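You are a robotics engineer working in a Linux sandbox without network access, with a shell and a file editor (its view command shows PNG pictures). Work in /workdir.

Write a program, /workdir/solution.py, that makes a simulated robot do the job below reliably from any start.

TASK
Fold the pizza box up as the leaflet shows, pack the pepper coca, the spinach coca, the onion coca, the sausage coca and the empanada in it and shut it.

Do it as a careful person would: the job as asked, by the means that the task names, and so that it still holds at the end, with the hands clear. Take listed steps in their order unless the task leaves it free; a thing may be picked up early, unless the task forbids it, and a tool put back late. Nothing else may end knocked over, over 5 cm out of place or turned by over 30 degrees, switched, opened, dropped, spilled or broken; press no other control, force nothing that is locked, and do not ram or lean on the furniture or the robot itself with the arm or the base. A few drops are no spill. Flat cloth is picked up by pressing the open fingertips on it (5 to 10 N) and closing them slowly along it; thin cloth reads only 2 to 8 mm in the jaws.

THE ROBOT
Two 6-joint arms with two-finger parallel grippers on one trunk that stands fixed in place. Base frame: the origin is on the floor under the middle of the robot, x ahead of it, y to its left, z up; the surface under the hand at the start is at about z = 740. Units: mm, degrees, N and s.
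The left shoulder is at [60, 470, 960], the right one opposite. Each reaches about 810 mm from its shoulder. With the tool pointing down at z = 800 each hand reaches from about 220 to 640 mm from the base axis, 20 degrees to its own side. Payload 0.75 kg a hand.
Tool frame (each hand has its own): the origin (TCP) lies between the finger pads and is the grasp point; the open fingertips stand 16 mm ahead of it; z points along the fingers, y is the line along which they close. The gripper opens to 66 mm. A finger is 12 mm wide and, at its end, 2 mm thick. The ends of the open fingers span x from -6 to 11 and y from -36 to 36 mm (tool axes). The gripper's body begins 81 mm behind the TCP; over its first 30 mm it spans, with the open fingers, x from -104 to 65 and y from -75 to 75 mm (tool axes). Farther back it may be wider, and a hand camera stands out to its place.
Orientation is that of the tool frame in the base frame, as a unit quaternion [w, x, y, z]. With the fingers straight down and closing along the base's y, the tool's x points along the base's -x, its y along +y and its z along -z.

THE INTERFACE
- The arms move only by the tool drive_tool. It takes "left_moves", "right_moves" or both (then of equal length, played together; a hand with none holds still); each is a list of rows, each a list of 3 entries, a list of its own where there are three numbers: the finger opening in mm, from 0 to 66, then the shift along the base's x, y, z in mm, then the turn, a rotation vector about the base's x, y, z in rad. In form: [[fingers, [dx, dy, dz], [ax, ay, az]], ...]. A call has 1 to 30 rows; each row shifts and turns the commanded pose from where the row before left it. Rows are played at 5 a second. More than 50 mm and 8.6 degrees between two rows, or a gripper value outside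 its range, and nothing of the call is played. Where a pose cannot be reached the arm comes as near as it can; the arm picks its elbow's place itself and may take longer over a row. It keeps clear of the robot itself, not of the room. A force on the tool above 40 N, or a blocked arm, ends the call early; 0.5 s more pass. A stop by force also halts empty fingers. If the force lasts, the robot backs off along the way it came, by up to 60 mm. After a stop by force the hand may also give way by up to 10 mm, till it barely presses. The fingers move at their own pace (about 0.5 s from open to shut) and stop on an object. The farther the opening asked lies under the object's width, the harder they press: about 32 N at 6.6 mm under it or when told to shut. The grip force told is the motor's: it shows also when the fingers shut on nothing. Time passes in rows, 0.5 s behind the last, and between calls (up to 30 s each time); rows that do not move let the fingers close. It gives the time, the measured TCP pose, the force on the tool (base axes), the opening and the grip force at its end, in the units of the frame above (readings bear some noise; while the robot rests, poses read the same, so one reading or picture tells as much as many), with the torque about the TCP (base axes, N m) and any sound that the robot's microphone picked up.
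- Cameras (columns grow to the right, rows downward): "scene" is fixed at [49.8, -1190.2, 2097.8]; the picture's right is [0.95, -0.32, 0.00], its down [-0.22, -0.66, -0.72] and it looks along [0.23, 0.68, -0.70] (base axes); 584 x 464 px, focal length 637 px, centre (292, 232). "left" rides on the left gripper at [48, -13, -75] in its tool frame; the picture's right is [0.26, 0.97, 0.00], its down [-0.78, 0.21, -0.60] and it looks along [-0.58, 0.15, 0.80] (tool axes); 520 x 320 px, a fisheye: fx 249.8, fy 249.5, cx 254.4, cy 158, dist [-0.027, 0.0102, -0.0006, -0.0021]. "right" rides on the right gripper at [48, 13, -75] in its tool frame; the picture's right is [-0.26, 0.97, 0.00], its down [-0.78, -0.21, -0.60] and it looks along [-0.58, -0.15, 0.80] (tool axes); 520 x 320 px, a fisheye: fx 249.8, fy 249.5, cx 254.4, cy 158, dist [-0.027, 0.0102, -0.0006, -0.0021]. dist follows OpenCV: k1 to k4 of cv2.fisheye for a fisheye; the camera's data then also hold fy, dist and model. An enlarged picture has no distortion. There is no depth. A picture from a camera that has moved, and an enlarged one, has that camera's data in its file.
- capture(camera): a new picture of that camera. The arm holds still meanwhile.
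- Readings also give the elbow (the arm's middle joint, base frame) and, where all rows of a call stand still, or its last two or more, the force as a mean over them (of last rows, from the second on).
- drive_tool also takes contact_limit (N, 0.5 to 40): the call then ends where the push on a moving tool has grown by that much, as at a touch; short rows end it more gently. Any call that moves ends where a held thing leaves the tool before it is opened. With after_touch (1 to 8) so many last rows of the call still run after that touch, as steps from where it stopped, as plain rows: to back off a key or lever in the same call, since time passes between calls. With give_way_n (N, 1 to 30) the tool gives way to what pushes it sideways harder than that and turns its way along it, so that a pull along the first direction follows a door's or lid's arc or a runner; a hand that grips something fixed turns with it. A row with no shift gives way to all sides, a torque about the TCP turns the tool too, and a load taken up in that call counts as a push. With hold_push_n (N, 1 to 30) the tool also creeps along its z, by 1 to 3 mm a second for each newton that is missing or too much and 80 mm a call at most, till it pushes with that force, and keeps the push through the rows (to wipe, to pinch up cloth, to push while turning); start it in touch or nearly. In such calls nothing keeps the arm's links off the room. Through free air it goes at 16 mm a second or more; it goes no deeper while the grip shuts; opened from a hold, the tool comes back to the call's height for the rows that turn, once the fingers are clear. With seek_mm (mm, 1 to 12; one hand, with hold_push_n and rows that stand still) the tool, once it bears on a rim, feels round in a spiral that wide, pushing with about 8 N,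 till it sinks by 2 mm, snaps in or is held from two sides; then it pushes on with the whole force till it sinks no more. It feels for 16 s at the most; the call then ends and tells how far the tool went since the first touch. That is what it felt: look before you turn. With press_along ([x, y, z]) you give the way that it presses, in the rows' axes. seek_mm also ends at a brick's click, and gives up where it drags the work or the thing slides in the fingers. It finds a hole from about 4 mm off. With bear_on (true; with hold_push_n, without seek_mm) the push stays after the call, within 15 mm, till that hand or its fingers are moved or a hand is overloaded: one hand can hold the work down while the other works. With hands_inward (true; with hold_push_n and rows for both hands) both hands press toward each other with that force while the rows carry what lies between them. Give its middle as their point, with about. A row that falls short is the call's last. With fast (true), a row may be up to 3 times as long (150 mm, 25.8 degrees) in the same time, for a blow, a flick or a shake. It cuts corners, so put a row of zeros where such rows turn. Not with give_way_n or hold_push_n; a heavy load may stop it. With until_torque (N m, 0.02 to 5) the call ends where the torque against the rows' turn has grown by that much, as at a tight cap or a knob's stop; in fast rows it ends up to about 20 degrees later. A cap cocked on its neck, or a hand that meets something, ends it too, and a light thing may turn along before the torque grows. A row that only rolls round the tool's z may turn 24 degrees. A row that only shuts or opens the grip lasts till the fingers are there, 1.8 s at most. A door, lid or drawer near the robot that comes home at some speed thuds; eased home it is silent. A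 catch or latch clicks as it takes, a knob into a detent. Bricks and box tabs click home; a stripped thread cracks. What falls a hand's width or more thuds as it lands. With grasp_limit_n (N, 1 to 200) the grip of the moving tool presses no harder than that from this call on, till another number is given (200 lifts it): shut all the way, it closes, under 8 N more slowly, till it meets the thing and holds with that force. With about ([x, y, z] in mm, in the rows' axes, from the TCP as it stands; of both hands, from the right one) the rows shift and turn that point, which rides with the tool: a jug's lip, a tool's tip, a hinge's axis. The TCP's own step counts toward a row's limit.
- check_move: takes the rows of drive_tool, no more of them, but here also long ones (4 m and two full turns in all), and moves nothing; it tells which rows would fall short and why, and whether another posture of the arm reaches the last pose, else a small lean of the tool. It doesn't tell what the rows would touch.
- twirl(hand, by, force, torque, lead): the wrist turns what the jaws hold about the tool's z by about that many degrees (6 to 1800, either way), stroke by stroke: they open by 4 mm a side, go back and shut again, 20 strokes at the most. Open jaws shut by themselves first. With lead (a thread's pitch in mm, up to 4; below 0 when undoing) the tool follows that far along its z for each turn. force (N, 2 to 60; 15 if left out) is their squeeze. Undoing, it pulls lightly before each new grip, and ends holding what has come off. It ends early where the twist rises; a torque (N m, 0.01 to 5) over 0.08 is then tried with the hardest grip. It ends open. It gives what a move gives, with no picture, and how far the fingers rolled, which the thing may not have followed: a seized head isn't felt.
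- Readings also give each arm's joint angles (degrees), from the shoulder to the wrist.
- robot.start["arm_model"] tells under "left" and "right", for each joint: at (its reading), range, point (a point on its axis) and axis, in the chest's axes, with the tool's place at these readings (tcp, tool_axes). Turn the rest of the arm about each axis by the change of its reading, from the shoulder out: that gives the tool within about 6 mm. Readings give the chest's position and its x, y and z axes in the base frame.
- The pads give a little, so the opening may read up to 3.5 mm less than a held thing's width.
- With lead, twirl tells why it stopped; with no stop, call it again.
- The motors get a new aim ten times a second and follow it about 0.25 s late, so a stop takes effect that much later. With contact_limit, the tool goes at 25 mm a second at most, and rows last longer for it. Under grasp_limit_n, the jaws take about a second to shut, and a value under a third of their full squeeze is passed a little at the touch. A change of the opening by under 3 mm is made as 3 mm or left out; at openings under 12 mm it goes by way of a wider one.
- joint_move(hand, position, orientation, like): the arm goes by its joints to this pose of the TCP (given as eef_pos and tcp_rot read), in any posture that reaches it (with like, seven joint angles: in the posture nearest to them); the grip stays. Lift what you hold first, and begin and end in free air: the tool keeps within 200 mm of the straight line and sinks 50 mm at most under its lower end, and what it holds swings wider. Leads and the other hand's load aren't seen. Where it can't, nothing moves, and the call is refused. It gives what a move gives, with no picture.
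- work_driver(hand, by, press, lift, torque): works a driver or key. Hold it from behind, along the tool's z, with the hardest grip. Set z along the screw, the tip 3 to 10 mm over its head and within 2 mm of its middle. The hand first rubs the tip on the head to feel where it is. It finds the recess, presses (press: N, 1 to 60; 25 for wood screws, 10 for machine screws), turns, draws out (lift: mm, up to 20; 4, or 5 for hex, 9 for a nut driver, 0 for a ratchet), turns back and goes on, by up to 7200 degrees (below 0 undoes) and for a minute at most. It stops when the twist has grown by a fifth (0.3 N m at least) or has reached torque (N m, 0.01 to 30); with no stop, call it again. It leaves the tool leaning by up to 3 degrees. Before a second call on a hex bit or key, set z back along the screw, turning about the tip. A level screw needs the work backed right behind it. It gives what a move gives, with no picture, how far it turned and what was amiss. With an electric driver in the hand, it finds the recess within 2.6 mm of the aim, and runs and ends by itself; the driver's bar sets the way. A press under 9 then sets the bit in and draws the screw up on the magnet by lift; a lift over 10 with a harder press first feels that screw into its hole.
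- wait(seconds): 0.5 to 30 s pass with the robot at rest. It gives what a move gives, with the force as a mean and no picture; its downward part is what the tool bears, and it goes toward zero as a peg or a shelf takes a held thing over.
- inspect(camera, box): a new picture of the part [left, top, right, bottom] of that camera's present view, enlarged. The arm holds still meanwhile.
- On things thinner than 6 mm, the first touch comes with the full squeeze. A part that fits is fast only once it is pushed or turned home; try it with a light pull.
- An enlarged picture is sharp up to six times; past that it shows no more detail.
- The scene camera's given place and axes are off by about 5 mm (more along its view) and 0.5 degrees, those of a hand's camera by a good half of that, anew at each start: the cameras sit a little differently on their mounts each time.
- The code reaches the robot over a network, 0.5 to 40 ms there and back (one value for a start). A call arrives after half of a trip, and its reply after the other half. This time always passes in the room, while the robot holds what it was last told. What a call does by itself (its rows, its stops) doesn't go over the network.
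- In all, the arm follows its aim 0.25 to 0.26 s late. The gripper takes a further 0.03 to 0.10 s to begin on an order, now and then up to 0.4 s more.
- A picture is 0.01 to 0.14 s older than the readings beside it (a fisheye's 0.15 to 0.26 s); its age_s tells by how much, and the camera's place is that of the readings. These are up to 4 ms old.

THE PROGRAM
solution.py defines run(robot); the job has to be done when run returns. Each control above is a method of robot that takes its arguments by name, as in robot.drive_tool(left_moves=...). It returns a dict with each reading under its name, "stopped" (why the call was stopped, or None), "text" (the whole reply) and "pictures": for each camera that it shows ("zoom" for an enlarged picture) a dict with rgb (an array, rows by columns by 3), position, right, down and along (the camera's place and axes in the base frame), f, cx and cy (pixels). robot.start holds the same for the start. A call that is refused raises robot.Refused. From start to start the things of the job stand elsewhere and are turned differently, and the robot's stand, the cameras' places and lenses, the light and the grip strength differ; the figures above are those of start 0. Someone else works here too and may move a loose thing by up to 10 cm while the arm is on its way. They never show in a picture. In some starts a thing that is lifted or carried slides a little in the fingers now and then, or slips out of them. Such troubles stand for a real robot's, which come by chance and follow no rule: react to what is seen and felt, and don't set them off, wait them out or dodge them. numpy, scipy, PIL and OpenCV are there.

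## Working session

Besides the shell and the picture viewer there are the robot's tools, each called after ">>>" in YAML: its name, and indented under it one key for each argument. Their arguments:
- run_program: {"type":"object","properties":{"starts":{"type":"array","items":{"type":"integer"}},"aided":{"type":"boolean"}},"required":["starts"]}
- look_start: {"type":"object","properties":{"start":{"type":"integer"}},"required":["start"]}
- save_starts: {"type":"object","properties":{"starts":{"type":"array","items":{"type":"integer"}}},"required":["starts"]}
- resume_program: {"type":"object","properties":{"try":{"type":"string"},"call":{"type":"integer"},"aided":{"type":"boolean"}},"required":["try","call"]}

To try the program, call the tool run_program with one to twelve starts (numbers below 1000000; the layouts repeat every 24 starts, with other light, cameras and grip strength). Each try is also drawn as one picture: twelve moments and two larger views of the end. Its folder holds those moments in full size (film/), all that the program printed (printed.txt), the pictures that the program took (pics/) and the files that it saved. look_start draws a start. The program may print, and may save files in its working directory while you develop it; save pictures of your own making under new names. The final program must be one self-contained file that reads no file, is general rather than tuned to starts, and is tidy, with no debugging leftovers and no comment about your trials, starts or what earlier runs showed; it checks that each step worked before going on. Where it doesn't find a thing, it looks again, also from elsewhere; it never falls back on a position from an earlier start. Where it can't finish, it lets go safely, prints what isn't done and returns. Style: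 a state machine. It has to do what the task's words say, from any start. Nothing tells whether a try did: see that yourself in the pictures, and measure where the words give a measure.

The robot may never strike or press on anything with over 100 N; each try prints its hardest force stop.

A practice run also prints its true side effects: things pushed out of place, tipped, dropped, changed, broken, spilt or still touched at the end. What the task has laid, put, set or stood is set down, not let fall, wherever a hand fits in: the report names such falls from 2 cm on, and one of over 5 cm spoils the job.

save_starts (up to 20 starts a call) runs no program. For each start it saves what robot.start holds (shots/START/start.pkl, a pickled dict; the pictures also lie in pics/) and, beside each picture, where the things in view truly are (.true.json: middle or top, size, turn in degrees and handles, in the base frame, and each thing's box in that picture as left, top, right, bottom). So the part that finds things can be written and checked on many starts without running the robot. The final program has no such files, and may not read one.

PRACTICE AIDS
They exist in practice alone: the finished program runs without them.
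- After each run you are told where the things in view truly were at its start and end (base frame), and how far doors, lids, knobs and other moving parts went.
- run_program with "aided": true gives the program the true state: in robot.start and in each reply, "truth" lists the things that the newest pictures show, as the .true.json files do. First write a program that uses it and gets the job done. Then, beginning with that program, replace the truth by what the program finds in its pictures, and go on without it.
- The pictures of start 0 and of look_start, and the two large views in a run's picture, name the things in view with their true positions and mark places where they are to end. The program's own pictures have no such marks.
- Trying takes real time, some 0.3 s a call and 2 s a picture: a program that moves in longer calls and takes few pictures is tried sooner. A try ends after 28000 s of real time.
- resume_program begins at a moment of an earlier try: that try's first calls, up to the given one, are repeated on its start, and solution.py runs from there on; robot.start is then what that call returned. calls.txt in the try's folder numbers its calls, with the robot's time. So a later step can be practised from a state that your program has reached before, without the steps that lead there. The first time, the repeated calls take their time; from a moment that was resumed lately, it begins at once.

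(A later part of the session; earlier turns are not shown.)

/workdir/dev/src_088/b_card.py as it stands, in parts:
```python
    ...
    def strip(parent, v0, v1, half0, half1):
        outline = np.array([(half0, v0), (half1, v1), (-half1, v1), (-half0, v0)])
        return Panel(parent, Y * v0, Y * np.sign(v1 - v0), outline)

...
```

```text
truly, at the start (base frame, mm): pizza box middle [367.0, -36.0, 741.0], turned 176.0 degrees; pepper coca middle [501.0, 427.0, 760.0], turned 127.0 degrees; pizza box inside top [367.0, -38.0, 743.0], turned 176.0 degrees; spinach coca middle [438.0, 370.0, 760.0], turned 126.0 degrees; onion coca middle [375.0, 312.0, 760.0], turned 136.0 degrees; sausage coca middle [334.0, -503.0, 760.0], turned -132.0 degrees; empanada middle [397.0, -560.0, 760.0], turned -129.0 degrees; pizza box wall top middle [379.0, 109.0, 741.0], turned to -0.0 degrees (shut 90.0, open 0.0); pizza box inner wall middle [381.0, 138.0, 741.0], turned to -0.0 degrees (shut 90.0, open 0.0); pizza box front wall middle [376.0, 81.0, 741.0], turned to -0.0 degrees (shut 90.0, open 0.0); pizza box right front ear middle [250.0, 91.0, 741.0], turned to -0.0 degrees (shut 90.0, open 0.0); pizza box back wall middle [358.0, -153.0, 741.0], turned to -0.0 degrees (shut 90.0, open 0.0); pizza box right back ear middle [232.0, -143.0, 741.0], turned to 0.0 degrees (shut 90.0, open 0.0); pizza box lid middle [350.0, -265.0, 741.0], turned to 0.0 degrees (shut 90.0, open 0.0); pizza box right lid wing middle [233.0, -259.0, 741.0], turned to 0.0 degrees (shut 90.0, open 0.0); pizza box right side middle [240.0, -27.0, 741.0], turned to 0.0 degrees (shut 90.0, open 0.0)
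truly, at the end (base frame, mm): pizza box middle [387.0, 36.0, 741.0], turned -178.0 degrees; pizza box inside top [387.0, 34.0, 743.0], turned -178.0 degrees; serving board middle [366.0, -531.0, 745.0], turned -132.0 degrees; serving board middle [438.0, 370.0, 745.0], turned 132.0 degrees; pizza box wall top middle [384.0, 124.0, 793.0], turned to 81.1 degrees (shut 90.0, open 0.0); pizza box front wall middle [384.0, 127.0, 767.0], turned to 89.5 degrees (shut 90.0, open 0.0); pizza box inner wall middle [384.0, 120.0, 768.0], turned to 98.0 degrees (shut 90.0, open 0.0); pizza box lid flap middle [384.0, 116.0, 770.0], turned to 86.8 degrees (shut 90.0, open 0.0)
truly, parts that move: pizza box wall top turns from 90 (shut) to 0 (open) degrees: -0 at the start, -0.5 to 98.1 on the way, 81.1 at the end; pizza box inner wall turns from 90 (shut) to 0 (open) degrees: -0 at the start, -0 to 109.7 on the way, 98 at the end; pizza box front wall turns from 90 (shut) to 0 (open) degrees: -0 at the start, -1.2 to 90.5 on the way, 89.5 at the end; pizza box right front ear turns from 90 (shut) to 0 (open) degrees: -0 at the start, -74.3 to 161.9 on the way, 89.6 at the end; pizza box back wall turns from 90 (shut) to 0 (open) degrees: -0 at the start, -2.9 to 90.7 on the way, 87.7 at the end; pizza box right back ear turns from 90 (shut) to 0 (open) degrees: 0 at the start, -74.2 to 161.5 on the way, 91.2 at the end; pizza box lid turns from 90 (shut) to 0 (open) degrees: 0 at the start, -1.7 to 92.9 on the way, 92.9 at the end; pizza box right lid wing turns from 90 (shut) to 0 (open) degrees: 0 at the start, 0 to 154.8 on the way, 92.6 at the end

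start 150: the program ran to its end; ended at 1688 s after 667 calls; force stops 0; side effects: none; picture: runs/093_start150/film.png
truly, at the start (base frame, mm): pizza box middle [412.0, 163.0, 741.0], turned 148.0 degrees; pepper coca middle [677.0, 493.0, 760.0], turned 88.0 degrees; pizza box inside top [411.0, 162.0, 743.0], turned 148.0 degrees; spinach coca middle [592.0, 489.0, 760.0], turned 87.0 degrees; onion coca middle [507.0, 485.0, 760.0], turned 97.0 degrees; sausage coca middle [425.0, -382.0, 760.0], turned -134.0 degrees; empanada middle [486.0, -441.0, 760.0], turned -131.0 degrees; pizza box wall top middle [490.0, 287.0, 741.0], turned to -0.0 degrees (shut 90.0, open 0.0); pizza box inner wall middle [505.0, 311.0, 741.0], turned to -0.0 degrees (shut 90.0, open 0.0); pizza box front wall middle [474.0, 263.0, 741.0], turned to -0.0 degrees (shut 90.0, open 0.0); pizza box right front ear middle [367.0, 330.0, 741.0], turned to -0.0 degrees (shut 90.0, open 0.0); pizza box lid middle [290.0, -31.0, 741.0], turned to -0.0 degrees (shut 90.0, open 0.0); pizza box left lid wing middle [387.0, -96.0, 741.0], turned to 0.0 degrees (shut 90.0, open 0.0); pizza box back wall middle [350.0, 64.0, 741.0], turned to -0.0 degrees (shut 90.0, open 0.0); pizza box left back ear middle [457.0, -3.0, 741.0], turned to 0.0 degrees (shut 90.0, open 0.0); pizza box lid flap middle [233.0, -122.0, 741.0], turned to 0.0 degrees (shut 90.0, open 0.0)
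truly, at the end (base frame, mm): pizza box middle [331.0, 102.0, 741.0], turned -179.0 degrees; pizza box inside top [331.0, 100.0, 743.0], turned -179.0 degrees; serving board middle [454.0, -412.0, 745.0], turned -134.0 degrees; pizza box wall top middle [330.0, 191.0, 793.0], turned to 80.0 degrees (shut 90.0, open 0.0); pizza box front wall middle [330.0, 194.0, 767.0], turned to 89.5 degrees (shut 90.0, open 0.0); pizza box inner wall middle [330.0, 187.0, 769.0], turned to 99.1 degrees (shut 90.0, open 0.0); pizza box lid flap middle [330.0, 182.0, 765.0], turned to 85.6 degrees (shut 90.0, open 0.0); serving board middle [592.0, 489.0, 745.0], turned 93.0 degrees; pizza box lid middle [331.0, 95.0, 789.0], turned to 94.2 degrees (shut 90.0, open 0.0); pizza box right side middle [230.0, 101.0, 767.0], turned to 91.4 degrees (shut 90.0, open 0.0); pizza box right lid wing middle [237.0, 97.0, 769.0], turned to 96.8 degrees (shut 90.0, open 0.0); pizza box left side middle [432.0, 103.0, 767.0], turned to 91.4 degrees (shut 90.0, open 0.0)
truly, parts that move: pizza box wall top turns from 90 (shut) to 0 (open) degrees: -0 at the start, -0 to 96.6 on the way, 80 at the end; pizza box inner wall turns from 90 (shut) to 0 (open) degrees: -0 at the start, -0.1 to 110.1 on the way, 99.1 at the end; pizza box front wall turns from 90 (shut) to 0 (open) degrees: -0 at the start, -0 to 90 on the way, 89.5 at the end; pizza box right front ear turns from 90 (shut) to 0 (open) degrees: -0 at the start, -69.6 to 164.6 on the way, 89.6 at the end; pizza box lid turns from 90 (shut) to 0 (open) degrees: -0 at the start, -1.6 to 94.2 on the way, 94.2 at the end; pizza box left lid wing turns from 90 (shut) to 0 (open) degrees: 0 at the start, 0 to 166.2 on the way, 99.5 at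 the end; pizza box back wall turns from 90 (shut) to 0 (open) degrees: -0 at the start, -3.6 to 90.7 on the way, 88 at the end; pizza box left back ear turns from 90 (shut) to 0 (open) degrees: 0 at the start, -58.5 to 158.2 on the way, 93.5 at the end

start 153: the program ran to its end; ended at 1957 s after 762 calls; force stops 0; side effects: none; picture: runs/093_start153/film.png
truly, at the start (base frame, mm): pizza box middle [377.0, 83.0, 741.0], turned 153.0 degrees; pepper coca middle [486.0, 450.0, 760.0], turned 16.0 degrees; pizza box inside top [377.0, 81.0, 743.0], turned 153.0 degrees; spinach coca middle [456.0, 530.0, 760.0], turned 14.0 degrees; onion coca middle [427.0, 609.0, 760.0], turned 24.0 degrees; sausage coca middle [413.0, -426.0, 760.0], turned 55.0 degrees; empanada middle [344.0, -376.0, 760.0], turned 57.0 degrees; pizza box right front ear middle [317.0, 245.0, 741.0], turned to -0.0 degrees (shut 90.0, open 0.0); pizza box inner wall middle [456.0, 239.0, 741.0], turned to -0.0 degrees (shut 90.0, open 0.0); pizza box wall top middle [444.0, 213.0, 741.0], turned to -0.0 degrees (shut 90.0, open 0.0); pizza box front wall middle [430.0, 188.0, 741.0], turned to -0.0 degrees (shut 90.0, open 0.0); pizza box right side middle [264.0, 140.0, 741.0], turned to 0.0 degrees (shut 90.0, open 0.0); pizza box back wall middle [324.0, -22.0, 741.0], turned to -0.0 degrees (shut 90.0, open 0.0); pizza box lid middle [274.0, -122.0, 741.0], turned to 0.0 degrees (shut 90.0, open 0.0); pizza box right back ear middle [211.0, 36.0, 741.0], turned to 0.0 degrees (shut 90.0, open 0.0); pizza box right lid wing middle [168.0, -72.0, 741.0], turned to 0.0 degrees (shut 90.0, open 0.0)
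truly, at the end (base frame, mm): pizza box middle [340.0, 69.0, 741.0], turned -179.0 degrees; pizza box inside top [340.0, 67.0, 743.0], turned -179.0 degrees; serving board middle [378.0, -401.0, 745.0], turned 54.0 degrees; serving board middle [456.0, 530.0, 745.0], turned 20.0 degrees; pizza box wall top middle [339.0, 158.0, 793.0], turned to 80.9 degrees (shut 90.0, open 0.0); pizza box front wall middle [339.0, 161.0, 767.0], turned to 89.5 degrees (shut 90.0, open 0.0); pizza box inner wall middle [339.0, 154.0, 769.0], turned to 98.1 degrees (shut 90.0, open 0.0); pizza box lid flap middle [339.0, 149.0, 765.0], turned to 85.5 degrees (shut 90.0, open 0.0); pizza box lid middle [340.0, 62.0, 789.0], turned to 94.3 degrees (shut 90.0, open 0.0); pizza box right side middle [239.0, 68.0, 767.0], turned to 91.4 degrees (shut 90.0, open 0.0); pizza box right lid wing middle [248.0, 64.0, 770.0], turned to 103.2 degrees (shut 90.0, open 0.0)
truly, parts that move: pizza box right front ear turns from 90 (shut) to 0 (open) degrees: -0 at the start, -70.5 to 161.9 on the way, 89.6 at the end; pizza box inner wall turns from 90 (shut) to 0 (open) degrees: -0 at the start, -0.1 to 109.8 on the way, 98.1 at the end; pizza box wall top turns from 90 (shut) to 0 (open) degrees: -0 at the start, -0.1 to 98 on the way, 80.9 at the end; pizza box front wall turns from 90 (shut) to 0 (open) degrees: -0 at the start, -0 to 90.5 on the way, 89.5 at the end; pizza box right side turns from 90 (shut) to 0 (open) degrees: 0 at the start, 0 to 159.8 on the way, 91.4 at the end; pizza box back wall turns from 90 (shut) to 0 (open) degrees: -0 at the start, -2.6 to 90.7 on the way, 87.8 at the end; pizza box lid turns from 90 (shut) to 0 (open) degrees: 0 at the start, -1.9 to 94.4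 on the way, 94.3 at the end; pizza box right back ear turns from 90 (shut) to 0 (open) degrees: 0 at the start, -70.9 to 162.1 on the way, 92 at the end

start 161: the program ran to its end; ended at 1866 s after 745 calls; force stops 1, the hardest at 40 N; side effects: none; picture: runs/093_start161/film.png
truly, at the start (base frame, mm): pizza box middle [361.0, 121.0, 741.0], turned -178.0 degrees; pepper coca middle [520.0, 434.0, 760.0], turned 47.0 degrees; pizza box inside top [361.0, 119.0, 743.0], turned -178.0 degrees; spinach coca middle [454.0, 486.0, 760.0], turned 46.0 degrees; onion coca middle [387.0, 539.0, 760.0], turned 56.0 degrees; sausage coca middle [410.0, -476.0, 760.0], turned -46.0 degrees; empanada middle [471.0, -417.0, 760.0], turned -43.0 degrees; serving board middle [441.0, -446.0, 745.0], turned -46.0 degrees; pizza box inner wall middle [354.0, 295.0, 741.0], turned to -0.0 degrees (shut 90.0, open 0.0); pizza box wall top middle [355.0, 267.0, 741.0], turned to -0.0 degrees (shut 90.0, open 0.0); pizza box front wall middle [356.0, 238.0, 741.0], turned to -0.0 degrees (shut 90.0, open 0.0); pizza box left front ear middle [483.0, 243.0, 741.0], turned to -0.0 degrees (shut 90.0, open 0.0); pizza box right front ear middle [229.0, 233.0, 741.0], turned to -0.0 degrees (shut 90.0, open 0.0); serving board middle [454.0, 486.0, 745.0], turned 52.0 degrees; pizza box left side middle [488.0, 126.0, 741.0], turned to 0.0 degrees (shut 90.0, open 0.0); pizza box right side middle [234.0, 116.0, 741.0], turned to 0.0 degrees (shut 90.0, open 0.0)
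truly, at the end (base frame, mm): pizza box middle [329.0, 64.0, 741.0], turned -179.0 degrees; pizza box inside top [329.0, 62.0, 743.0], turned -179.0 degrees; serving board middle [439.0, -448.0, 745.0], turned -46.0 degrees; serving board middle [454.0, 486.0, 745.0], turned 52.0 degrees; pizza box wall top middle [328.0, 152.0, 793.0], turned to 81.2 degrees (shut 90.0, open 0.0); pizza box front wall middle [328.0, 155.0, 767.0], turned to 89.5 degrees (shut 90.0, open 0.0); pizza box inner wall middle [328.0, 148.0, 768.0], turned to 97.9 degrees (shut 90.0, open 0.0); pizza box lid flap middle [328.0, 144.0, 765.0], turned to 85.4 degrees (shut 90.0, open 0.0); pizza box lid middle [329.0, 57.0, 789.0], turned to 94.4 degrees (shut 90.0, open 0.0)
truly, parts that move: pizza box inner wall turns from 90 (shut) to 0 (open) degrees: -0 at the start, -0 to 109 on the way, 97.9 at the end; pizza box wall top turns from 90 (shut) to 0 (open) degrees: -0 at the start, -0.3 to 98 on the way, 81.2 at the end; pizza box front wall turns from 90 (shut) to 0 (open) degrees: -0 at the start, -0.1 to 90.5 on the way, 89.5 at the end; pizza box left front ear turns from 90 (shut) to 0 (open) degrees: -0 at the start, -75.6 to 161.8 on the way, 89.6 at the end; pizza box right front ear turns from 90 (shut) to 0 (open) degrees: -0 at the start, -69.7 to 163.1 on the way, 89.6 at the end; pizza box left side turns from 90 (shut) to 0 (open) degrees: 0 at the start, 0 to 161.4 on the way, 91.5 at the end; pizza box right side turns from 90 (shut) to 0 (open) degrees: 0 at the start, 0 to 158.1 on the way, 91.4 at the end; pizza box right lid wing turns from 90 (shut) to 0 (open) degrees: 0 at the start, 0 to 156.1 on the way, 93.4 at the end

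start 162: the program ran to its end; ended at 2014 s after 765 calls; force stops 0; side effects: none; picture: runs/093_start162/film.png
truly, at the start (base frame, mm): pizza box middle [440.0, 131.0, 741.0], turned 161.0 degrees; pepper coca middle [416.0, 599.0, 760.0], turned 163.0 degrees; pizza box inside top [439.0, 129.0, 743.0], turned 161.0 degrees; spinach coca middle [398.0, 516.0, 760.0], turned 162.0 degrees; onion coca middle [380.0, 433.0, 760.0], turned 172.0 degrees; sausage coca middle [382.0, -407.0, 760.0], turned -47.0 degrees; empanada middle [444.0, -349.0, 760.0], turned -44.0 degrees; pizza box lid middle [365.0, -86.0, 741.0], turned to 0.0 degrees (shut 90.0, open 0.0); pizza box back wall middle [401.0, 20.0, 741.0], turned to -0.0 degrees (shut 90.0, open 0.0); pizza box right lid wing middle [253.0, -51.0, 741.0], turned to 0.0 degrees (shut 90.0, open 0.0); pizza box right back ear middle [282.0, 62.0, 741.0], turned to 0.0 degrees (shut 90.0, open 0.0); pizza box inner wall middle [496.0, 296.0, 741.0], turned to -0.0 degrees (shut 90.0, open 0.0); pizza box right front ear middle [358.0, 283.0, 741.0], turned to -0.0 degrees (shut 90.0, open 0.0); pizza box wall top middle [487.0, 269.0, 741.0], turned to -0.0 degrees (shut 90.0, open 0.0); pizza box lid flap middle [330.0, -188.0, 741.0], turned to 0.0 degrees (shut 90.0, open 0.0); pizza box front wall middle [478.0, 242.0, 741.0], turned to -0.0 degrees (shut 90.0, open 0.0)
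truly, at the end (base frame, mm): pizza box middle [324.0, 118.0, 741.0], turned -179.0 degrees; pizza box inside top [324.0, 116.0, 743.0], turned -179.0 degrees; serving board middle [398.0, 516.0, 745.0], turned 168.0 degrees; serving board middle [413.0, -378.0, 745.0], turned -47.0 degrees; pizza box wall top middle [323.0, 206.0, 793.0], turned to 82.4 degrees (shut 90.0, open 0.0); pizza box front wall middle [323.0, 210.0, 767.0], turned to 89.5 degrees (shut 90.0, open 0.0); pizza box inner wall middle [323.0, 203.0, 768.0], turned to 97.5 degrees (shut 90.0, open 0.0); pizza box lid flap middle [323.0, 198.0, 765.0], turned to 84.5 degrees (shut 90.0, open 0.0); pizza box lid middle [324.0, 111.0, 789.0], turned to 94.4 degrees (shut 90.0, open 0.0); pizza box right side middle [223.0, 116.0, 767.0], turned to 91.1 degrees (shut 90.0, open 0.0); pizza box right lid wing middle [231.0, 112.0, 769.0], turned to 100.2 degrees (shut 90.0, open 0.0); pizza box left side middle [425.0, 119.0, 767.0], turned to 91.5 degrees (shut 90.0, open 0.0)
truly, parts that move: pizza box lid turns from 90 (shut) to 0 (open) degrees: 0 at the start, -1.7 to 94.5 on the way, 94.4 at the end; pizza box back wall turns from 90 (shut) to 0 (open) degrees: -0 at the start, -2.6 to 90.7 on the way, 87.7 at the end; pizza box right lid wing turns from 90 (shut) to 0 (open) degrees: 0 at the start, 0 to 167.6 on the way, 100.2 at the end; pizza box right back ear turns from 90 (shut) to 0 (open) degrees: 0 at the start, -61.4 to 163.4 on the way, 90 at the end; pizza box inner wall turns from 90 (shut) to 0 (open) degrees: -0 at the start, -0 to 109.4 on the way, 97.5 at the end; pizza box right front ear turns from 90 (shut) to 0 (open) degrees: -0 at the start, -61.1 to 163.6 on the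 way, 89.6 at the end; pizza box wall top turns from 90 (shut) to 0 (open) degrees: -0 at the start, -0.3 to 97.9 on the way, 82.4 at the end; pizza box lid flap turns from 90 (shut) to 0 (open) degrees: 0 at the start, 0 to 106.9 on the way, 84.5 at the end
```

```bash
cd /workdir; cp solution.py dev/solution_093.py; for d in runs/093_*; do echo "== $d: $(cat $d/printed.txt | head -10)"; done; ls runs/093_start165 runs/093_start165/film; grep -h -i "stop" runs/093_start165/calls.txt | head
```

```text
== runs/093_start144: 
== runs/093_start147: 
== runs/093_start150: 
== runs/093_start153: 
== runs/093_start155: 
== runs/093_start156: 
== runs/093_start159: 
== runs/093_start161: 
== runs/093_start162: 
== runs/093_start164: 
== runs/093_start165: 
== runs/093_start166: 
runs/093_start165:
calls.txt
film
film.png
pics
printed.txt
solution.py

runs/093_start165/film:
00_0s.png
01_53s.png
02_90s.png
03_148s.png
04_205s.png
05_389s.png
06_580s.png
07_898s.png
08_1049s.png
09_1291s.png
10_1511s.png
11_1855s.png
```

View /workdir/runs/093_start165/film.png

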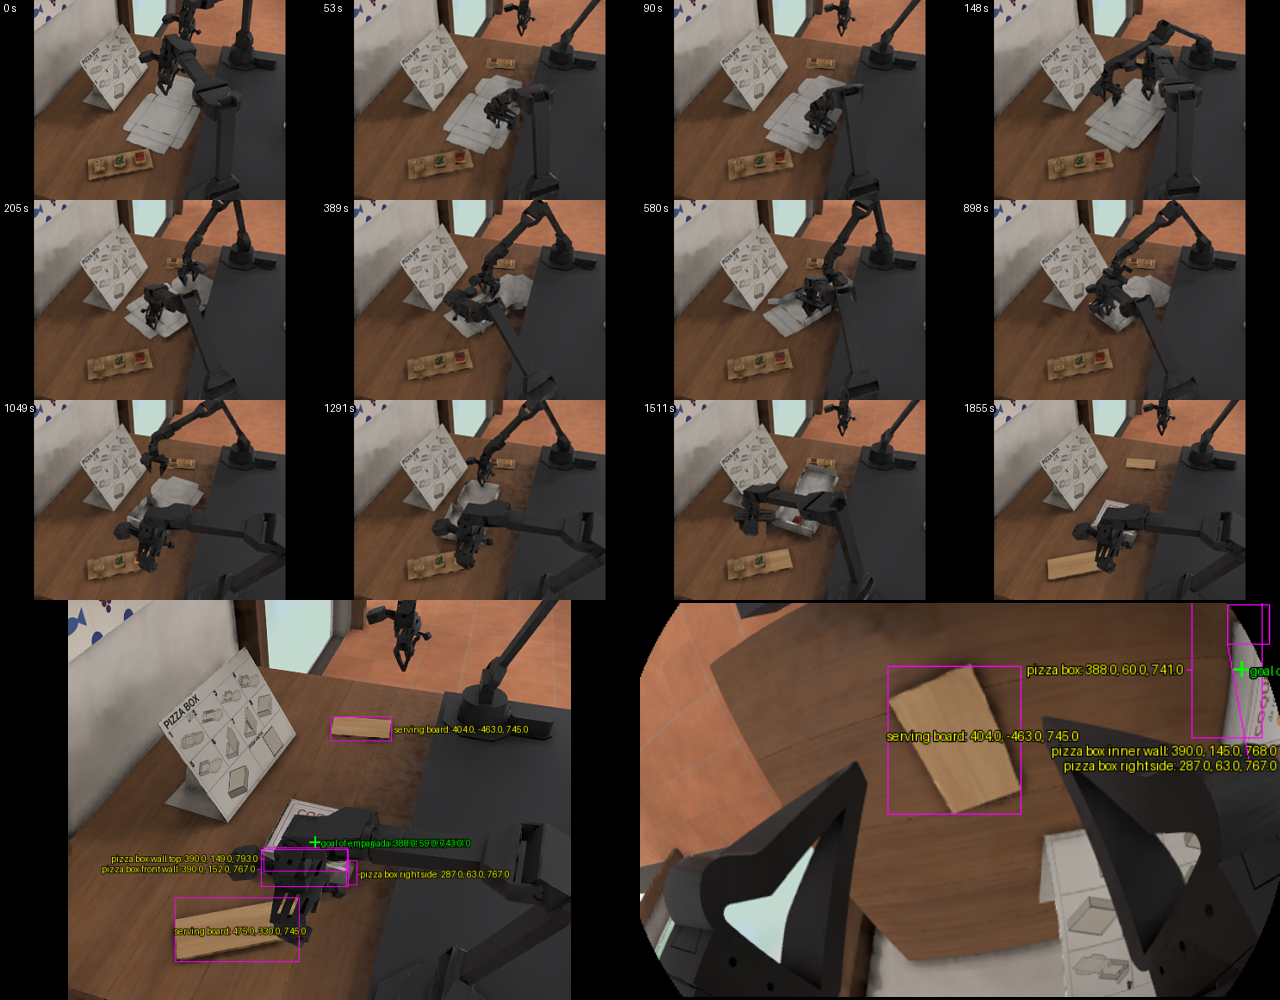

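```bash
cd /workdir; ls runs/093_start165/pics | grep png | tail -30; tail -60 runs/093_start165/calls.txt | cut -c1-170; grep -n "def check_tray" -A45 src/z_job.py
```

```text
685_left.png
688_left.png
690_left.png
698_left.png
707_left.png
708_left.png
712_right.png
714_right.png
718_right.png
720_right.png
722_right.png
724_right.png
732_right.png
739_right.png
740_right.png
742_right.png
744_right.png
753_right.png
761_right.png
762_right.png
765_left.png
767_right.png
770_left.png
779_left.png
781_left.png
793_left.png
823_left.png
825_left.png
828_right.png
831_left.png
712 1720.4 s drive_tool
713 1721.5 s drive_tool
714 1722.6 s drive_tool
715 1724.5 s drive_tool
716 1726.1 s drive_tool
717 1728.6 s drive_tool
718 1733.2 s drive_tool
719 1733.2 s capture
720 1738.5 s drive_tool
721 1738.5 s capture
722 1740.8 s drive_tool
723 1741.8 s drive_tool
724 1743.3 s drive_tool
725 1748.6 s drive_tool
726 1750.8 s drive_tool
727 1751.7 s drive_tool
728 1758.3 s drive_tool
729 1759.2 s drive_tool
730 1761.5 s drive_tool
731 1765.0 s drive_tool
732 1765.1 s capture
733 1766.9 s drive_tool
734 1767.8 s drive_tool
735 1769.8 s drive_tool
736 1772.5 s drive_tool
737 1773.6 s drive_tool
738 1774.5 s drive_tool
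739 1775.5 s drive_tool
740 1776.4 s drive_tool
741 1777.1 s drive_tool
742 1777.9 s drive_tool
743 1778.6 s drive_tool
744 1779.3 s drive_tool
745 1780.0 s drive_tool
746 1780.8 s drive_tool
747 1781.5 s drive_tool
748 1782.4 s drive_tool
749 1783.3 s drive_tool
750 1784.3 s drive_tool
751 1785.2 s drive_tool
752 1786.4 s drive_tool
753 1787.4 s drive_tool
754 1788.3 s drive_tool
755 1789.0 s drive_tool
756 1789.8 s drive_tool
757 1820.3 s wait
758 1822.0 s drive_tool
759 1823.7 s drive_tool
760 1830.1 s drive_tool
761 1833.7 s drive_tool
762 1833.7 s capture
763 1837.3 s drive_tool
764 1837.3 s capture
765 1840.4 s drive_tool
766 1844.1 s drive_tool
767 1844.1 s capture
768 1848.8 s drive_tool
769 1851.6 s drive_tool
770 1851.6 s capture
771 1855.3 s drive_tool
298:    def check_tray(self):
299-        rig, middle = self.rig, placed(self.rig.box, THICKNESS * Z)
300-        if self.attempt("checking the tray", 20) < 3:
301-            for arm, view in islice(rig.vantages(middle), 1):
302-                rig.fly(arm, view)
303-                rig.look_for_foods(arm, middle)
304-        self.tracker.loosen(0, 0, LID_CHAIN, 3)
305-        return "pack" if rig.foods else "shut"
306-
307-    # ---- shutting
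308-
309-    def shut(self):
310-        angles = self.rig.angles
311-        if angles["back wall"] > 80 and angles["back wall"] + angles["lid"] > 172:
312-            return "check_lid"
313-        if angles["back wall"] < 14:
314-            return "raise_lid"
315-        self.perform(Shut(self.rig), "shut", "shutting the lid", 6, LID_CHAIN)
316-        return "shut"
317-
318-    def check_lid(self):
319-        """The box looks shut; make sure that no food shows to either hand."""
320-        rig, middle = self.rig, placed(self.rig.box, THICKNESS * Z)
321-        self.attempt("checking the lid", 8)
322-        for arm, view in dict(list(rig.vantages(middle))[::-1]).items():
323-            rig.fly(arm, view)
324-            picture = rig.picture(arm)
325-            if len(find_foods(picture, self.tracker.camera(picture), middle, 160)) > 1:
326-                self.tracker.loosen(25, 6)
327-                self.tracker.expect_either(Shut.SPRUNG)
328-                rig.inspect(LID_CHAIN, 2.5, arm)
329-                return "shut"
330-        return "finish"
331-
332-    def finish(self):
333-        self.rig.park(*self.rig.arms)
334-
335-
336-def run(robot):
337-    Job(robot).run()
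```

```bash
cd /workdir; cat > dev/endsheet.py <<'E'
import sys,glob,cv2,numpy as np
tag=sys.argv[1]
tiles=[]
for d in sorted(glob.glob(f'runs/{tag}_*')):
    ps=sorted(glob.glob(d+'/pics/*.png'),key=lambda p:int(p.split('/')[-1].split('_')[0]))
    ps=[p for p in ps if 'scene' not in p]
    im=cv2.imread(ps[-1]); im=cv2.resize(im,(416,256))
    cv2.putText(im,d.split('_')[-1]+' '+ps[-1].split('/')[-1],(4,16),0,0.5,(0,255,255),1)
    tiles.append(im)
while len(tiles)%3: tiles.append(0*tiles[0])
cv2.imwrite(f'dev/end_{tag}.png',np.vstack([np.hstack(tiles[i:i+3]) for i in range(0,len(tiles),3)]))
E
python3 dev/endsheet.py 093
cat > dev/strip.py <<'E'
import sys,glob,cv2,numpy as np
d=sys.argv[1]; a,b=int(sys.argv[2]),int(sys.argv[3])
ps=sorted(glob.glob(d+'/pics/*.png'),key=lambda p:int(p.split('/')[-1].split('_')[0]))
ps=[p for p in ps if 'scene' not in p][a:b or None]
t=[]
for p in ps:
    im=cv2.resize(cv2.imread(p),(312,192)); cv2.putText(im,p.split('/')[-1],(4,16),0,0.5,(0,255,255),1); t.append(im)
while len(t)%4: t.append(0*t[0])
cv2.imwrite('dev/strip.png',np.vstack([np.hstack(t[i:i+4]) for i in range(0,len(t),4)]))
E
python3 dev/strip.py runs/093_start165 -16 0
```

```text
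(no output)
```

View /workdir/dev/end_093.png

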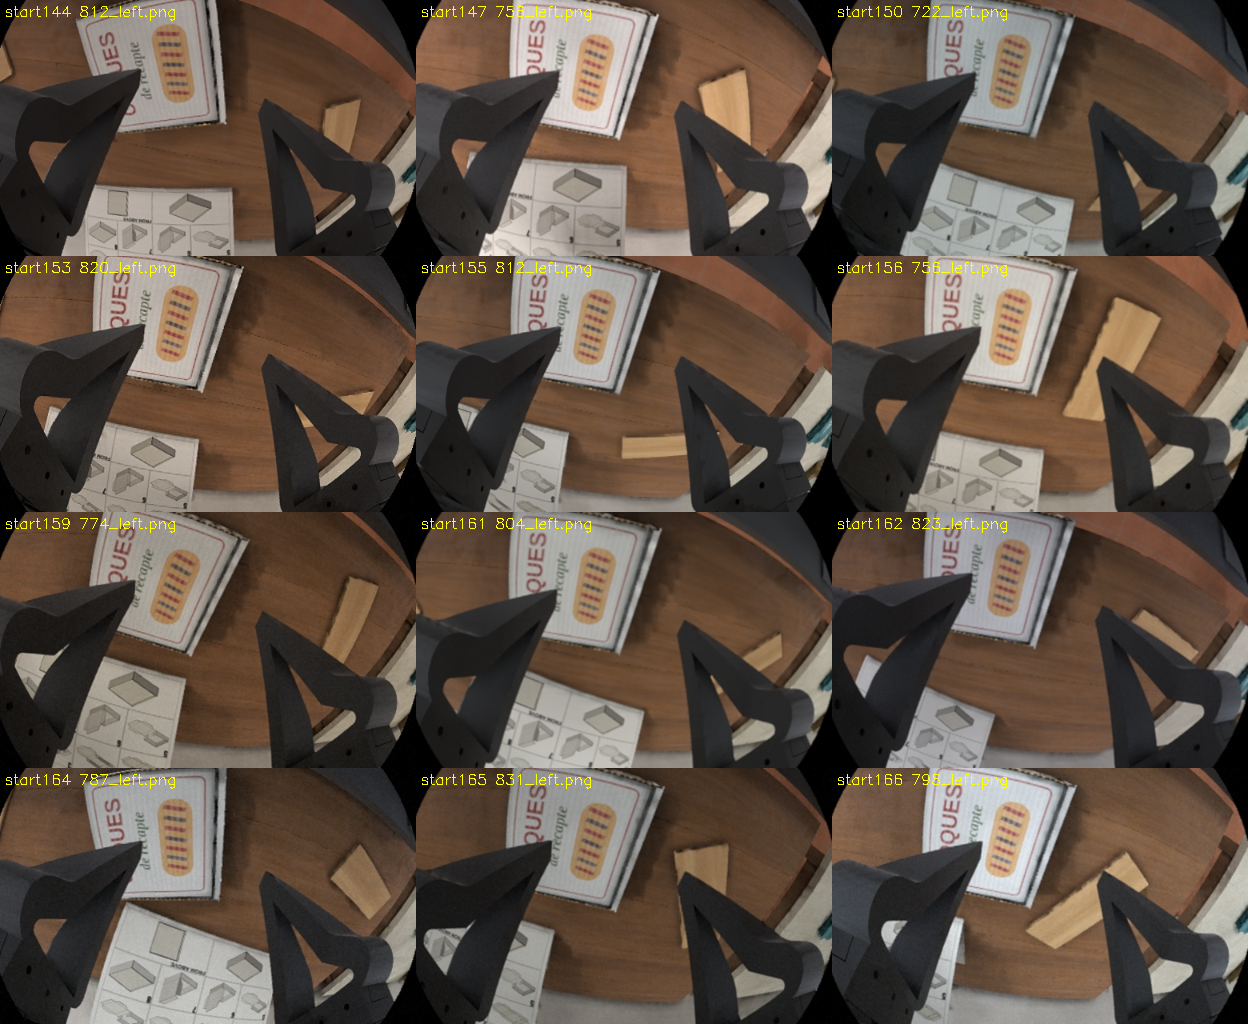

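View /workdir/dev/strip.png

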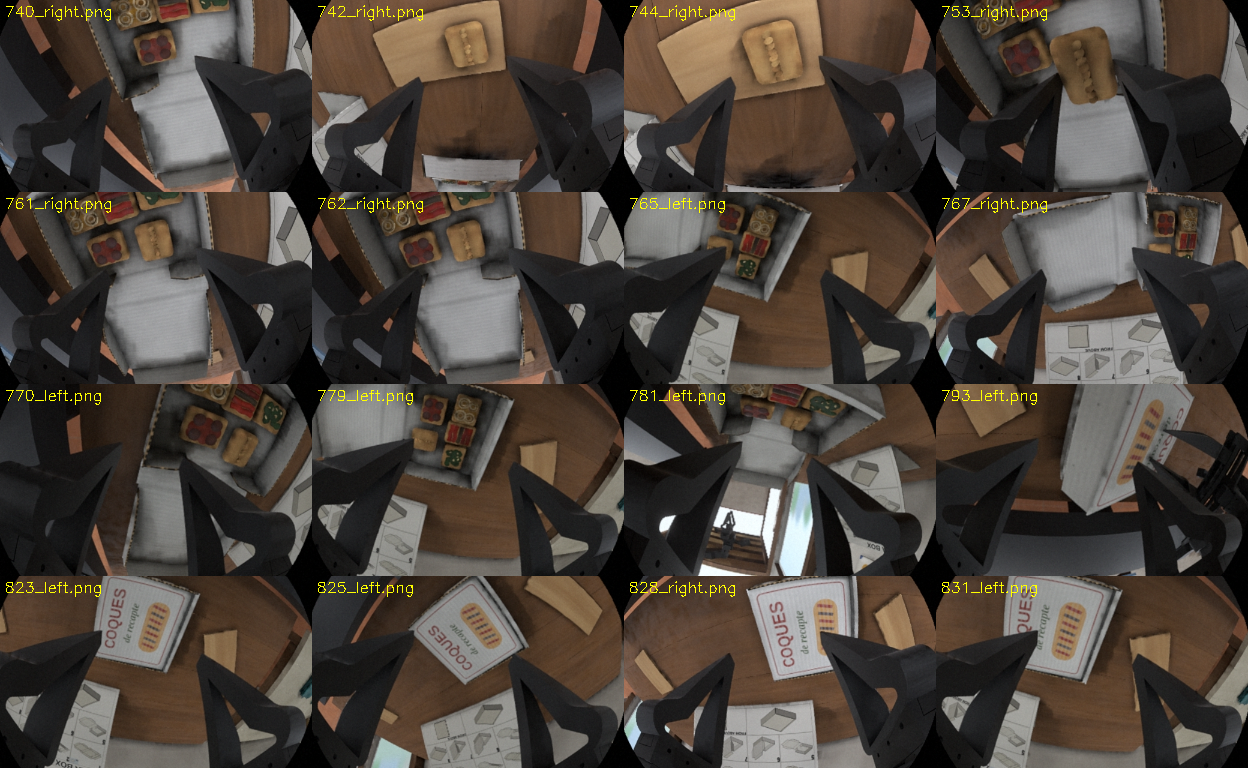

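```bash
cd /workdir; cat > dev/traysheet.py <<'E'
import sys,glob,cv2,numpy as np
tag=sys.argv[1]
tiles=[]
for d in sorted(glob.glob(f'runs/{tag}_*')):
    ps=sorted(glob.glob(d+'/pics/*.png'),key=lambda p:int(p.split('/')[-1].split('_')[0]))
    ps=[p for p in ps if 'scene' not in p]
    p=ps[int(sys.argv[2])]
    im=cv2.imread(p); im=cv2.resize(im,(416,256))
    cv2.putText(im,d.split('_')[-1]+' '+p.split('/')[-1],(4,250),0,0.5,(0,255,255),1)
    tiles.append(im)
while len(tiles)%3: tiles.append(0*tiles[0])
cv2.imwrite(f'dev/tray_{tag}.png',np.vstack([np.hstack(tiles[i:i+3]) for i in range(0,len(tiles),3)]))
E
python3 dev/traysheet.py 093 -7; cat src/z_job.py | sed -n 1,297p
```

```text
# ---------------------------------------------------------------- the job

class Job:
    """The state machine. Each state looks at what is done, does one step and names the next state."""
    AT_EASE = 0.35
    ROOMY, TIGHT = 10, (4, -4)  # berths between the box and other things
    STAGES = {"survey": "finding the blank", "fold_sides": "the sides", "fold_ears": "the ears", "fold_front": "the front",
              "fold_wings": "the wings", "fold_flap": "the flap", "raise_lid": "raising the lid",
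              "pack": "packing", "shut": "shutting the lid"}

    def __init__(self, robot):
        self.rig = Rig(robot)
        self.tracker = self.rig.tracker
        self.tries, self.force_stops, self.bends = Counter(), Counter(), {}
        self.stage, self.doing, self.trouble, self.last_seen = "survey", None, None, []

    def run(self, state="survey"):
        while state:
            self.stage = state if state in self.STAGES else self.stage
            try:
                state = self.step(state)
            except Stopped as stop:
                self.force_stops[self.doing] += "force" in str(stop)
                state = "recover"
            except (Stuck, np.linalg.LinAlgError) as trouble:
                self.trouble, state = trouble, "give_up"

    def step(self, state):
        return getattr(self, state)()

    def attempt(self, what, most):
        """Count a try at something, and tell how many came before it."""
        self.doing = what
        self.tries[what] += 1
        if self.tries[what] > most:
            raise Stuck(f"{what} did not work in {most} tries")
        return self.tries[what] - 1

    def once_before(self, what, preparation):
        """Tells whether a preparation is still allowed before the next try at something, and counts it."""
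        key = preparation, what, self.tries[what]
        self.tries[key] += 1
        return self.tries[key] == 1

    # ---- troubles

    def let_go(self):
        rig = self.rig
        for arm in rig.arms:
            arm.fixed_lag, arm.holding = None, False
        low = [arm for arm in rig.arms if arm.aim[2, 3] < rig.safe_height() - 10]
        if low:
            rig.move({arm: [Step(None, max(arm.width + 14 * (arm.reading("grip_force") > 1), 24), NO_FORCE), STILL] for arm in low})
            rig.move({arm: [Step(backed(arm.aim, 60))] for arm in low}, 15, free=True)

    def recover(self):
        """After a move that ended early: let go, draw back and look again."""
        self.attempt("getting clear", 30)
        self.let_go()
        if self.stage == "shut":
            self.rig.park(*self.rig.arms)
        if self.stage != "survey":
            self.tracker.loosen(15, 5, CREASES, 1)
            self.tracker.loosen(0, 0, LID_CHAIN + (FLAP,), 8 * (self.stage == "pack"))
            self.rig.inspect([name for name, doubt in self.tracker.doubts.items() if doubt > 2.5], 2.5)
        return self.stage

    def give_up(self):
        with suppress(Stopped):
            self.let_go()
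            self.rig.park(*self.rig.arms)
        print(f"Not done: {', '.join(list(self.STAGES.values())[list(self.STAGES).index(self.stage):])} ({self.trouble}).")

    # ---- finding things

    def survey(self):
        """Find the blank, learn the arms' offsets on it, and chart the table."""
        rig, aside = self.rig, 40 * self.attempt("finding the blank", 3)
        self.tracker.forget()
        pictures = [rig.picture(arm) for arm in rig.arms]
        for y, tipped in ((170 + aside, -12), (170 + aside, 15), (450, 18), (420, -8)):
            views = {arm: pose((330 + 3 * tipped, y * arm.side, 1060), attitude(lean(X, tipped), Y)) for arm in rig.arms}
            rig.move({arm: arm.route(view, OPEN) for arm, view in views.items()}, 45, 8, free=True)
            pictures += [rig.picture(arm) for arm in rig.arms]
        scene = Picture(rig.robot.capture(camera="scene")["pictures"]["scene"])
        places = find_blank([(view, self.tracker.camera(view)) for view in [scene] + pictures[:6]])
        if not self.tracker.fit_blank(places, pictures[2:6] + pictures[:2]):
            return "survey"
        rig.room.chart([(picture, self.tracker.camera(picture)) for picture in pictures], rig.box)
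        if not all(self.calibrate(arm) for arm in rig.arms):
            return "survey"
        rig.room.chart([(picture, self.tracker.camera(picture)) for picture in pictures], rig.box)
        return "fold_sides"

    def calibrate(self, arm):
        """Look at the blank in several postures. Tells whether it was found where it was expected."""
        rig, found = self.rig, 0
        spots = placed(rig.box, grid((-40, 0, 40), range(-100, 260, 20), (0,)))
        spot = spots[(abs(length((spots - arm.linkage.shoulder)[:, :2]) - 470) + abs(spots[:, 0] - 380) / 3).argmin()]
        for shift, tipped, roll in (((-20, 50, 140), 0, 0), ((30, 20, 130), 10, -50), ((0, 0, 110), 10, 50)):
            point = spot + np.multiply(shift, [1, arm.side, 1])
            rig.fly(arm, pose(point, arm.natural(point, tipped) @ turn(Z, roll * arm.side)))
            found += rig.look(arm)
        rig.park(arm)
        return found >= 2

    # ---- finding a place to work

    def ahead(self, group):
        """The moves of a group, which one place of the box should suit, and those of the next group."""
        rig, sides = self.rig, dict.fromkeys(SIDES, 93)
        tray = dict.fromkeys(SIDES + FRONT_EARS + BACK_EARS + FRONT_CHAIN, 90)
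        creased = {**tray, **dict.fromkeys(WINGS, 95), FLAP: 60}
        groups = {"sides": [skill for name in SIDES for skill in (Pry(rig, name, {}), Press(rig, name, angles={}))],
                  "ears": [Twist(rig, name, angles={**sides, name: -40}) for name in FRONT_EARS + BACK_EARS],
                  "front": [Front(rig, sides)],
                  "wings": [skill for name in WINGS + (FLAP,) for skill in (Pry(rig, name, tray), Press(rig, name, angles=tray))],
                  "lid": [RaiseLid(rig, creased)],
                  "pack": self.packing(),
                  "shut": [Shut(rig, {**creased, "back wall": 25})]}
        return [skills for skills in list(groups.values())[list(groups).index(group):] if skills][:2]

    def perform(self, skill, group, what, most, creases=(), within=1.5):
        """Make a move and look at these creases, or first bring the box to where it can be made. Tells which."""
        rig = self.rig
        if not self.tracker.knows(creases, 3) and self.once_before(what, "looking"):
            rig.inspect(creases, 2.5)
            return False
        variety = self.tries[what] // 2
        possible = skill.choose(rig.box, variety)
        now = skill.comfort(rig.box[None])[0] if possible else 0
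        if now < self.AT_EASE and (self.once_before(what, "moving the box") or not possible):
            if any(self.move_box_for(skill, group, now, berth) for berth in (self.ROOMY,) + self.TIGHT * (not possible)):
                return False
            if not skill.choose(rig.box, variety):
                raise Stuck(f"there is no place for {what}")
        self.attempt(what, most)
        skill.run()
        rig.inspect(creases, within, skill.lookout)
        return True

    def move_box_for(self, skill, group, now, berth=ROOMY):
        """Bring the box to a better place for a move and for those that follow. Tells whether there is one."""
        rig, here = self.rig, self.tracker.place
        is_tight = berth < self.ROOMY
        yaws = np.arange(-45, 46, 5) if is_tight else np.arange(-30, 31, 7.5)
        places = grid(range(330, 450, 10), range(-260, 261, 20), 180 * np.round(here[2] / 180) + yaws)
        gap = np.min([rig.room.card_gap(planar(here + (places - here) * share), rig.angles) + 20 * (1 - share)
                      for share in (0.33, 0.67, 1)], 0)
        places, gap = places[gap > berth], gap[gap > berth]
        comfort = np.minimum(skill.comfort(planar(places)), 1)
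        keep = np.flatnonzero(comfort > max(0 if is_tight else min(comfort.max(initial=0) - 0.3, 0.6), now + 0.15))
        keep = keep[::len(keep) // 250 + 1]
        places, merit = places[keep], (3 * comfort + np.minimum(gap, 30) / 30)[keep]
        for weight, skills in zip((1, 0.3), self.ahead(group)):
            merit += weight * sum(np.clip(other.comfort(planar(places)), 0, 1) for other in skills)
        merit -= length((places - here) * [1, 1, 3]) / 300
        places = places[np.argsort(-merit)]
        while len(places):
            if skill.choose(planar(places[0])) and self.move_box(places[0]):
                return True
            places = places[length((places - places[0]) * [1, 1, 3]) > 30]
        return False

    def move_box(self, place):
        """Bring the box to a place, or some of the way there. Tells whether the hands could."""
        rig = self.rig
        way = np.r_[placed(inverse(rig.box), np.r_[place[:2], TABLE])[:2], place[2] - self.tracker.place[2]]
        for share in (1, 0.6, 0.3):
            for mover in (Grip(rig, (40, 0, 60), way * share), Drag(rig, way * share)):
                if mover.choose(rig.box):
                    self.attempt("moving the box", 25)
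                    mover.run()
                    rig.inspect()
                    return True
        return False

    # ---- folding

    def bend_for(self, name, rest, first):
        """How far to bend a crease so that it comes to rest at an angle, learning from the last try."""
        last, now = self.bends.get(name), self.rig.angles[name]
        return first if last is None else last + (rest - now) / 0.63 * (abs(rest - now) < 15)

    def fold_flaps(self, names, group, least, rest, first_bend, seconds):
        """One step in folding the sides, the wings or the flap. Tells whether they all stand far enough."""
        rig, angles = self.rig, self.rig.angles
        todo = [name for name in names if angles[name] < least]
        if not todo:
            return True
        name = min(todo, key=lambda name: angles[name] > 7)
        if angles[name] < 7:
            what = f"lifting the {name}"
            self.perform(Pry(rig, name, pressing=30 - 2.5 * (self.force_stops[what] % 3)), group, what, 10, [name], 2)
        else:
            press = Press(rig, name, self.bend_for(name, rest, first_bend), seconds)
            if self.perform(press, group, f"folding the {name}", 7, [name], 1):
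                self.bends[name] = press.goal
        return False

    def fold_sides(self):
        return "fold_ears" if self.fold_flaps(SIDES, "sides", 92, 96, 156, 60) else "fold_sides"

    def fold_ears(self):
        angles = self.rig.angles
        todo = [name for name in FRONT_EARS + BACK_EARS if angles[name] < (78 if name in FRONT_EARS else 89)]
        if not todo:
            return "fold_front"
        name, what = todo[0], f"folding the {todo[0]}"
        self.perform(Twist(self.rig, name, min(168 + 4 * self.tries[what], 180)), "ears", what, 6, [name])
        return "fold_ears"

    def fold_front(self):
        """Done when both tabs have clicked, or when the front has stayed rolled through several tries."""
        rig, what = self.rig, "rolling the front"
        wall, top, inner = (rig.angles[name] for name in FRONT_CHAIN)
        rolled = wall > 84 and top + inner > 165
        if rig.is_locked or rolled and self.tries[what] >= 4:
            self.tracker.fix(Front.LOCKED)
            return "fold_wings"
        if wall < 15 and min(rig.angles[name] for name in FRONT_EARS) < 75:
            return "fold_ears"
        for name in SIDES:
            standing = f"standing the {name} upright"
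            if rig.angles[name] < 90.5 and not rolled and self.tries[standing] <= self.tries[what]:
                self.perform(Grip(rig, (40, 0, 60), sides=[name]), "front", standing, 9, [name])
                return "fold_front"
        self.perform(Front(rig), "front", what, 7, FRONT_CHAIN, 2.5)
        return "fold_front"

    def fold_wings(self):
        return "fold_flap" if self.fold_flaps(WINGS, "wings", 93, 97, 154, 30) else "fold_wings"

    def fold_flap(self):
        return "raise_lid" if self.fold_flaps([FLAP], "wings", 53, 60, 108, 0) else "fold_flap"

    def raise_lid(self):
        if self.rig.angles["back wall"] > 15:
            return "pack"
        self.perform(RaiseLid(self.rig), "lid", "raising the lid", 5, LID_CHAIN)
        return "raise_lid"

    # ---- packing

    def find_foods(self):
        """Look over the boards, then where a food went missing, then over the whole table, until all have been seen."""
        rig = self.rig
        turn = self.attempt("finding the food", 12)
        spots = self.last_seen[::-1] + [np.r_[place[:2], TABLE + BOARD] for place, _ in rig.room.boards]
        spots += [placed(rig.box, THICKNESS * Z)] + list(grid((400, 600), (-600, -400, -200, 0, 200, 400, 600), (TABLE + 5,)))
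        for spot in spots:
            views = list(rig.vantages(spot))
            for arm, view in (views[turn % 2:] + views)[:2]:
                if len(rig.foods) + len(rig.packed) < len(FOODS):
                    rig.fly(arm, view)
                    rig.look_for_foods(arm, spot)
        return "pack"

    def packing(self):
        """A move for each food that is still to be packed: the first to the middle, the others each to their own side."""
        rig = self.rig
        foods = [rig.foods[name] for name in FOODS if name in rig.foods]
        free = free_places(rig.packed.values())
        first = int(not rig.packed)
        pairs = [*zip(foods[:first], free), *zip(sorted(foods[first:], key=lambda food: food.place[1]),
                                                 sorted(free[first:], key=lambda place: placed(rig.box, place * [1, 1, 0])[1]))]
        return [Pack(rig, *pair) for pair in sorted(pairs, key=lambda pair: FOODS.index(pair[0].name))]

    def pack(self):
        rig = self.rig
        if len(rig.packed) == len(FOODS):
            return "check_tray"
        if len(rig.packed) + len(rig.foods) < len(FOODS):
            return "find_foods"
        moves = self.packing()
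        hardest = min(moves, key=lambda move: move.comfort(rig.box[None])[0])
        now = max(hardest.comfort(rig.box[None])[0], 0)
        if now < self.AT_EASE and self.once_before("packing", "moving the box"):
            self.move_box_for(hardest, "pack", now)
            return "pack"
        move, what = moves[0], f"packing the {moves[0].food.name}"
        if not move.choose(rig.box):
            elsewhere = [Pack(rig, move.food, place) for place in free_places(rig.packed.values())]
            move = next((other for other in elsewhere if other.choose(rig.box)), move)
        if rig.in_tray(move.food) is not None and (self.tries[what] > 3 or not move.choose(rig.box)):
            rig.accept(move.food)
            return "pack"
        move.wary = self.tries[what] < 2
        try:
            if self.perform(move, "pack", what, 8):
                rig.look_for_foods(move.arm, placed(rig.box, np.r_[move.place[:2], THICKNESS]), 100)
        finally:
            self.last_seen = [move.food.pose[:3, 3]] + [np.r_[arm.pose[:2, 3], TABLE + 5] for arm in [move.arm] if arm]
        return "pack"
```

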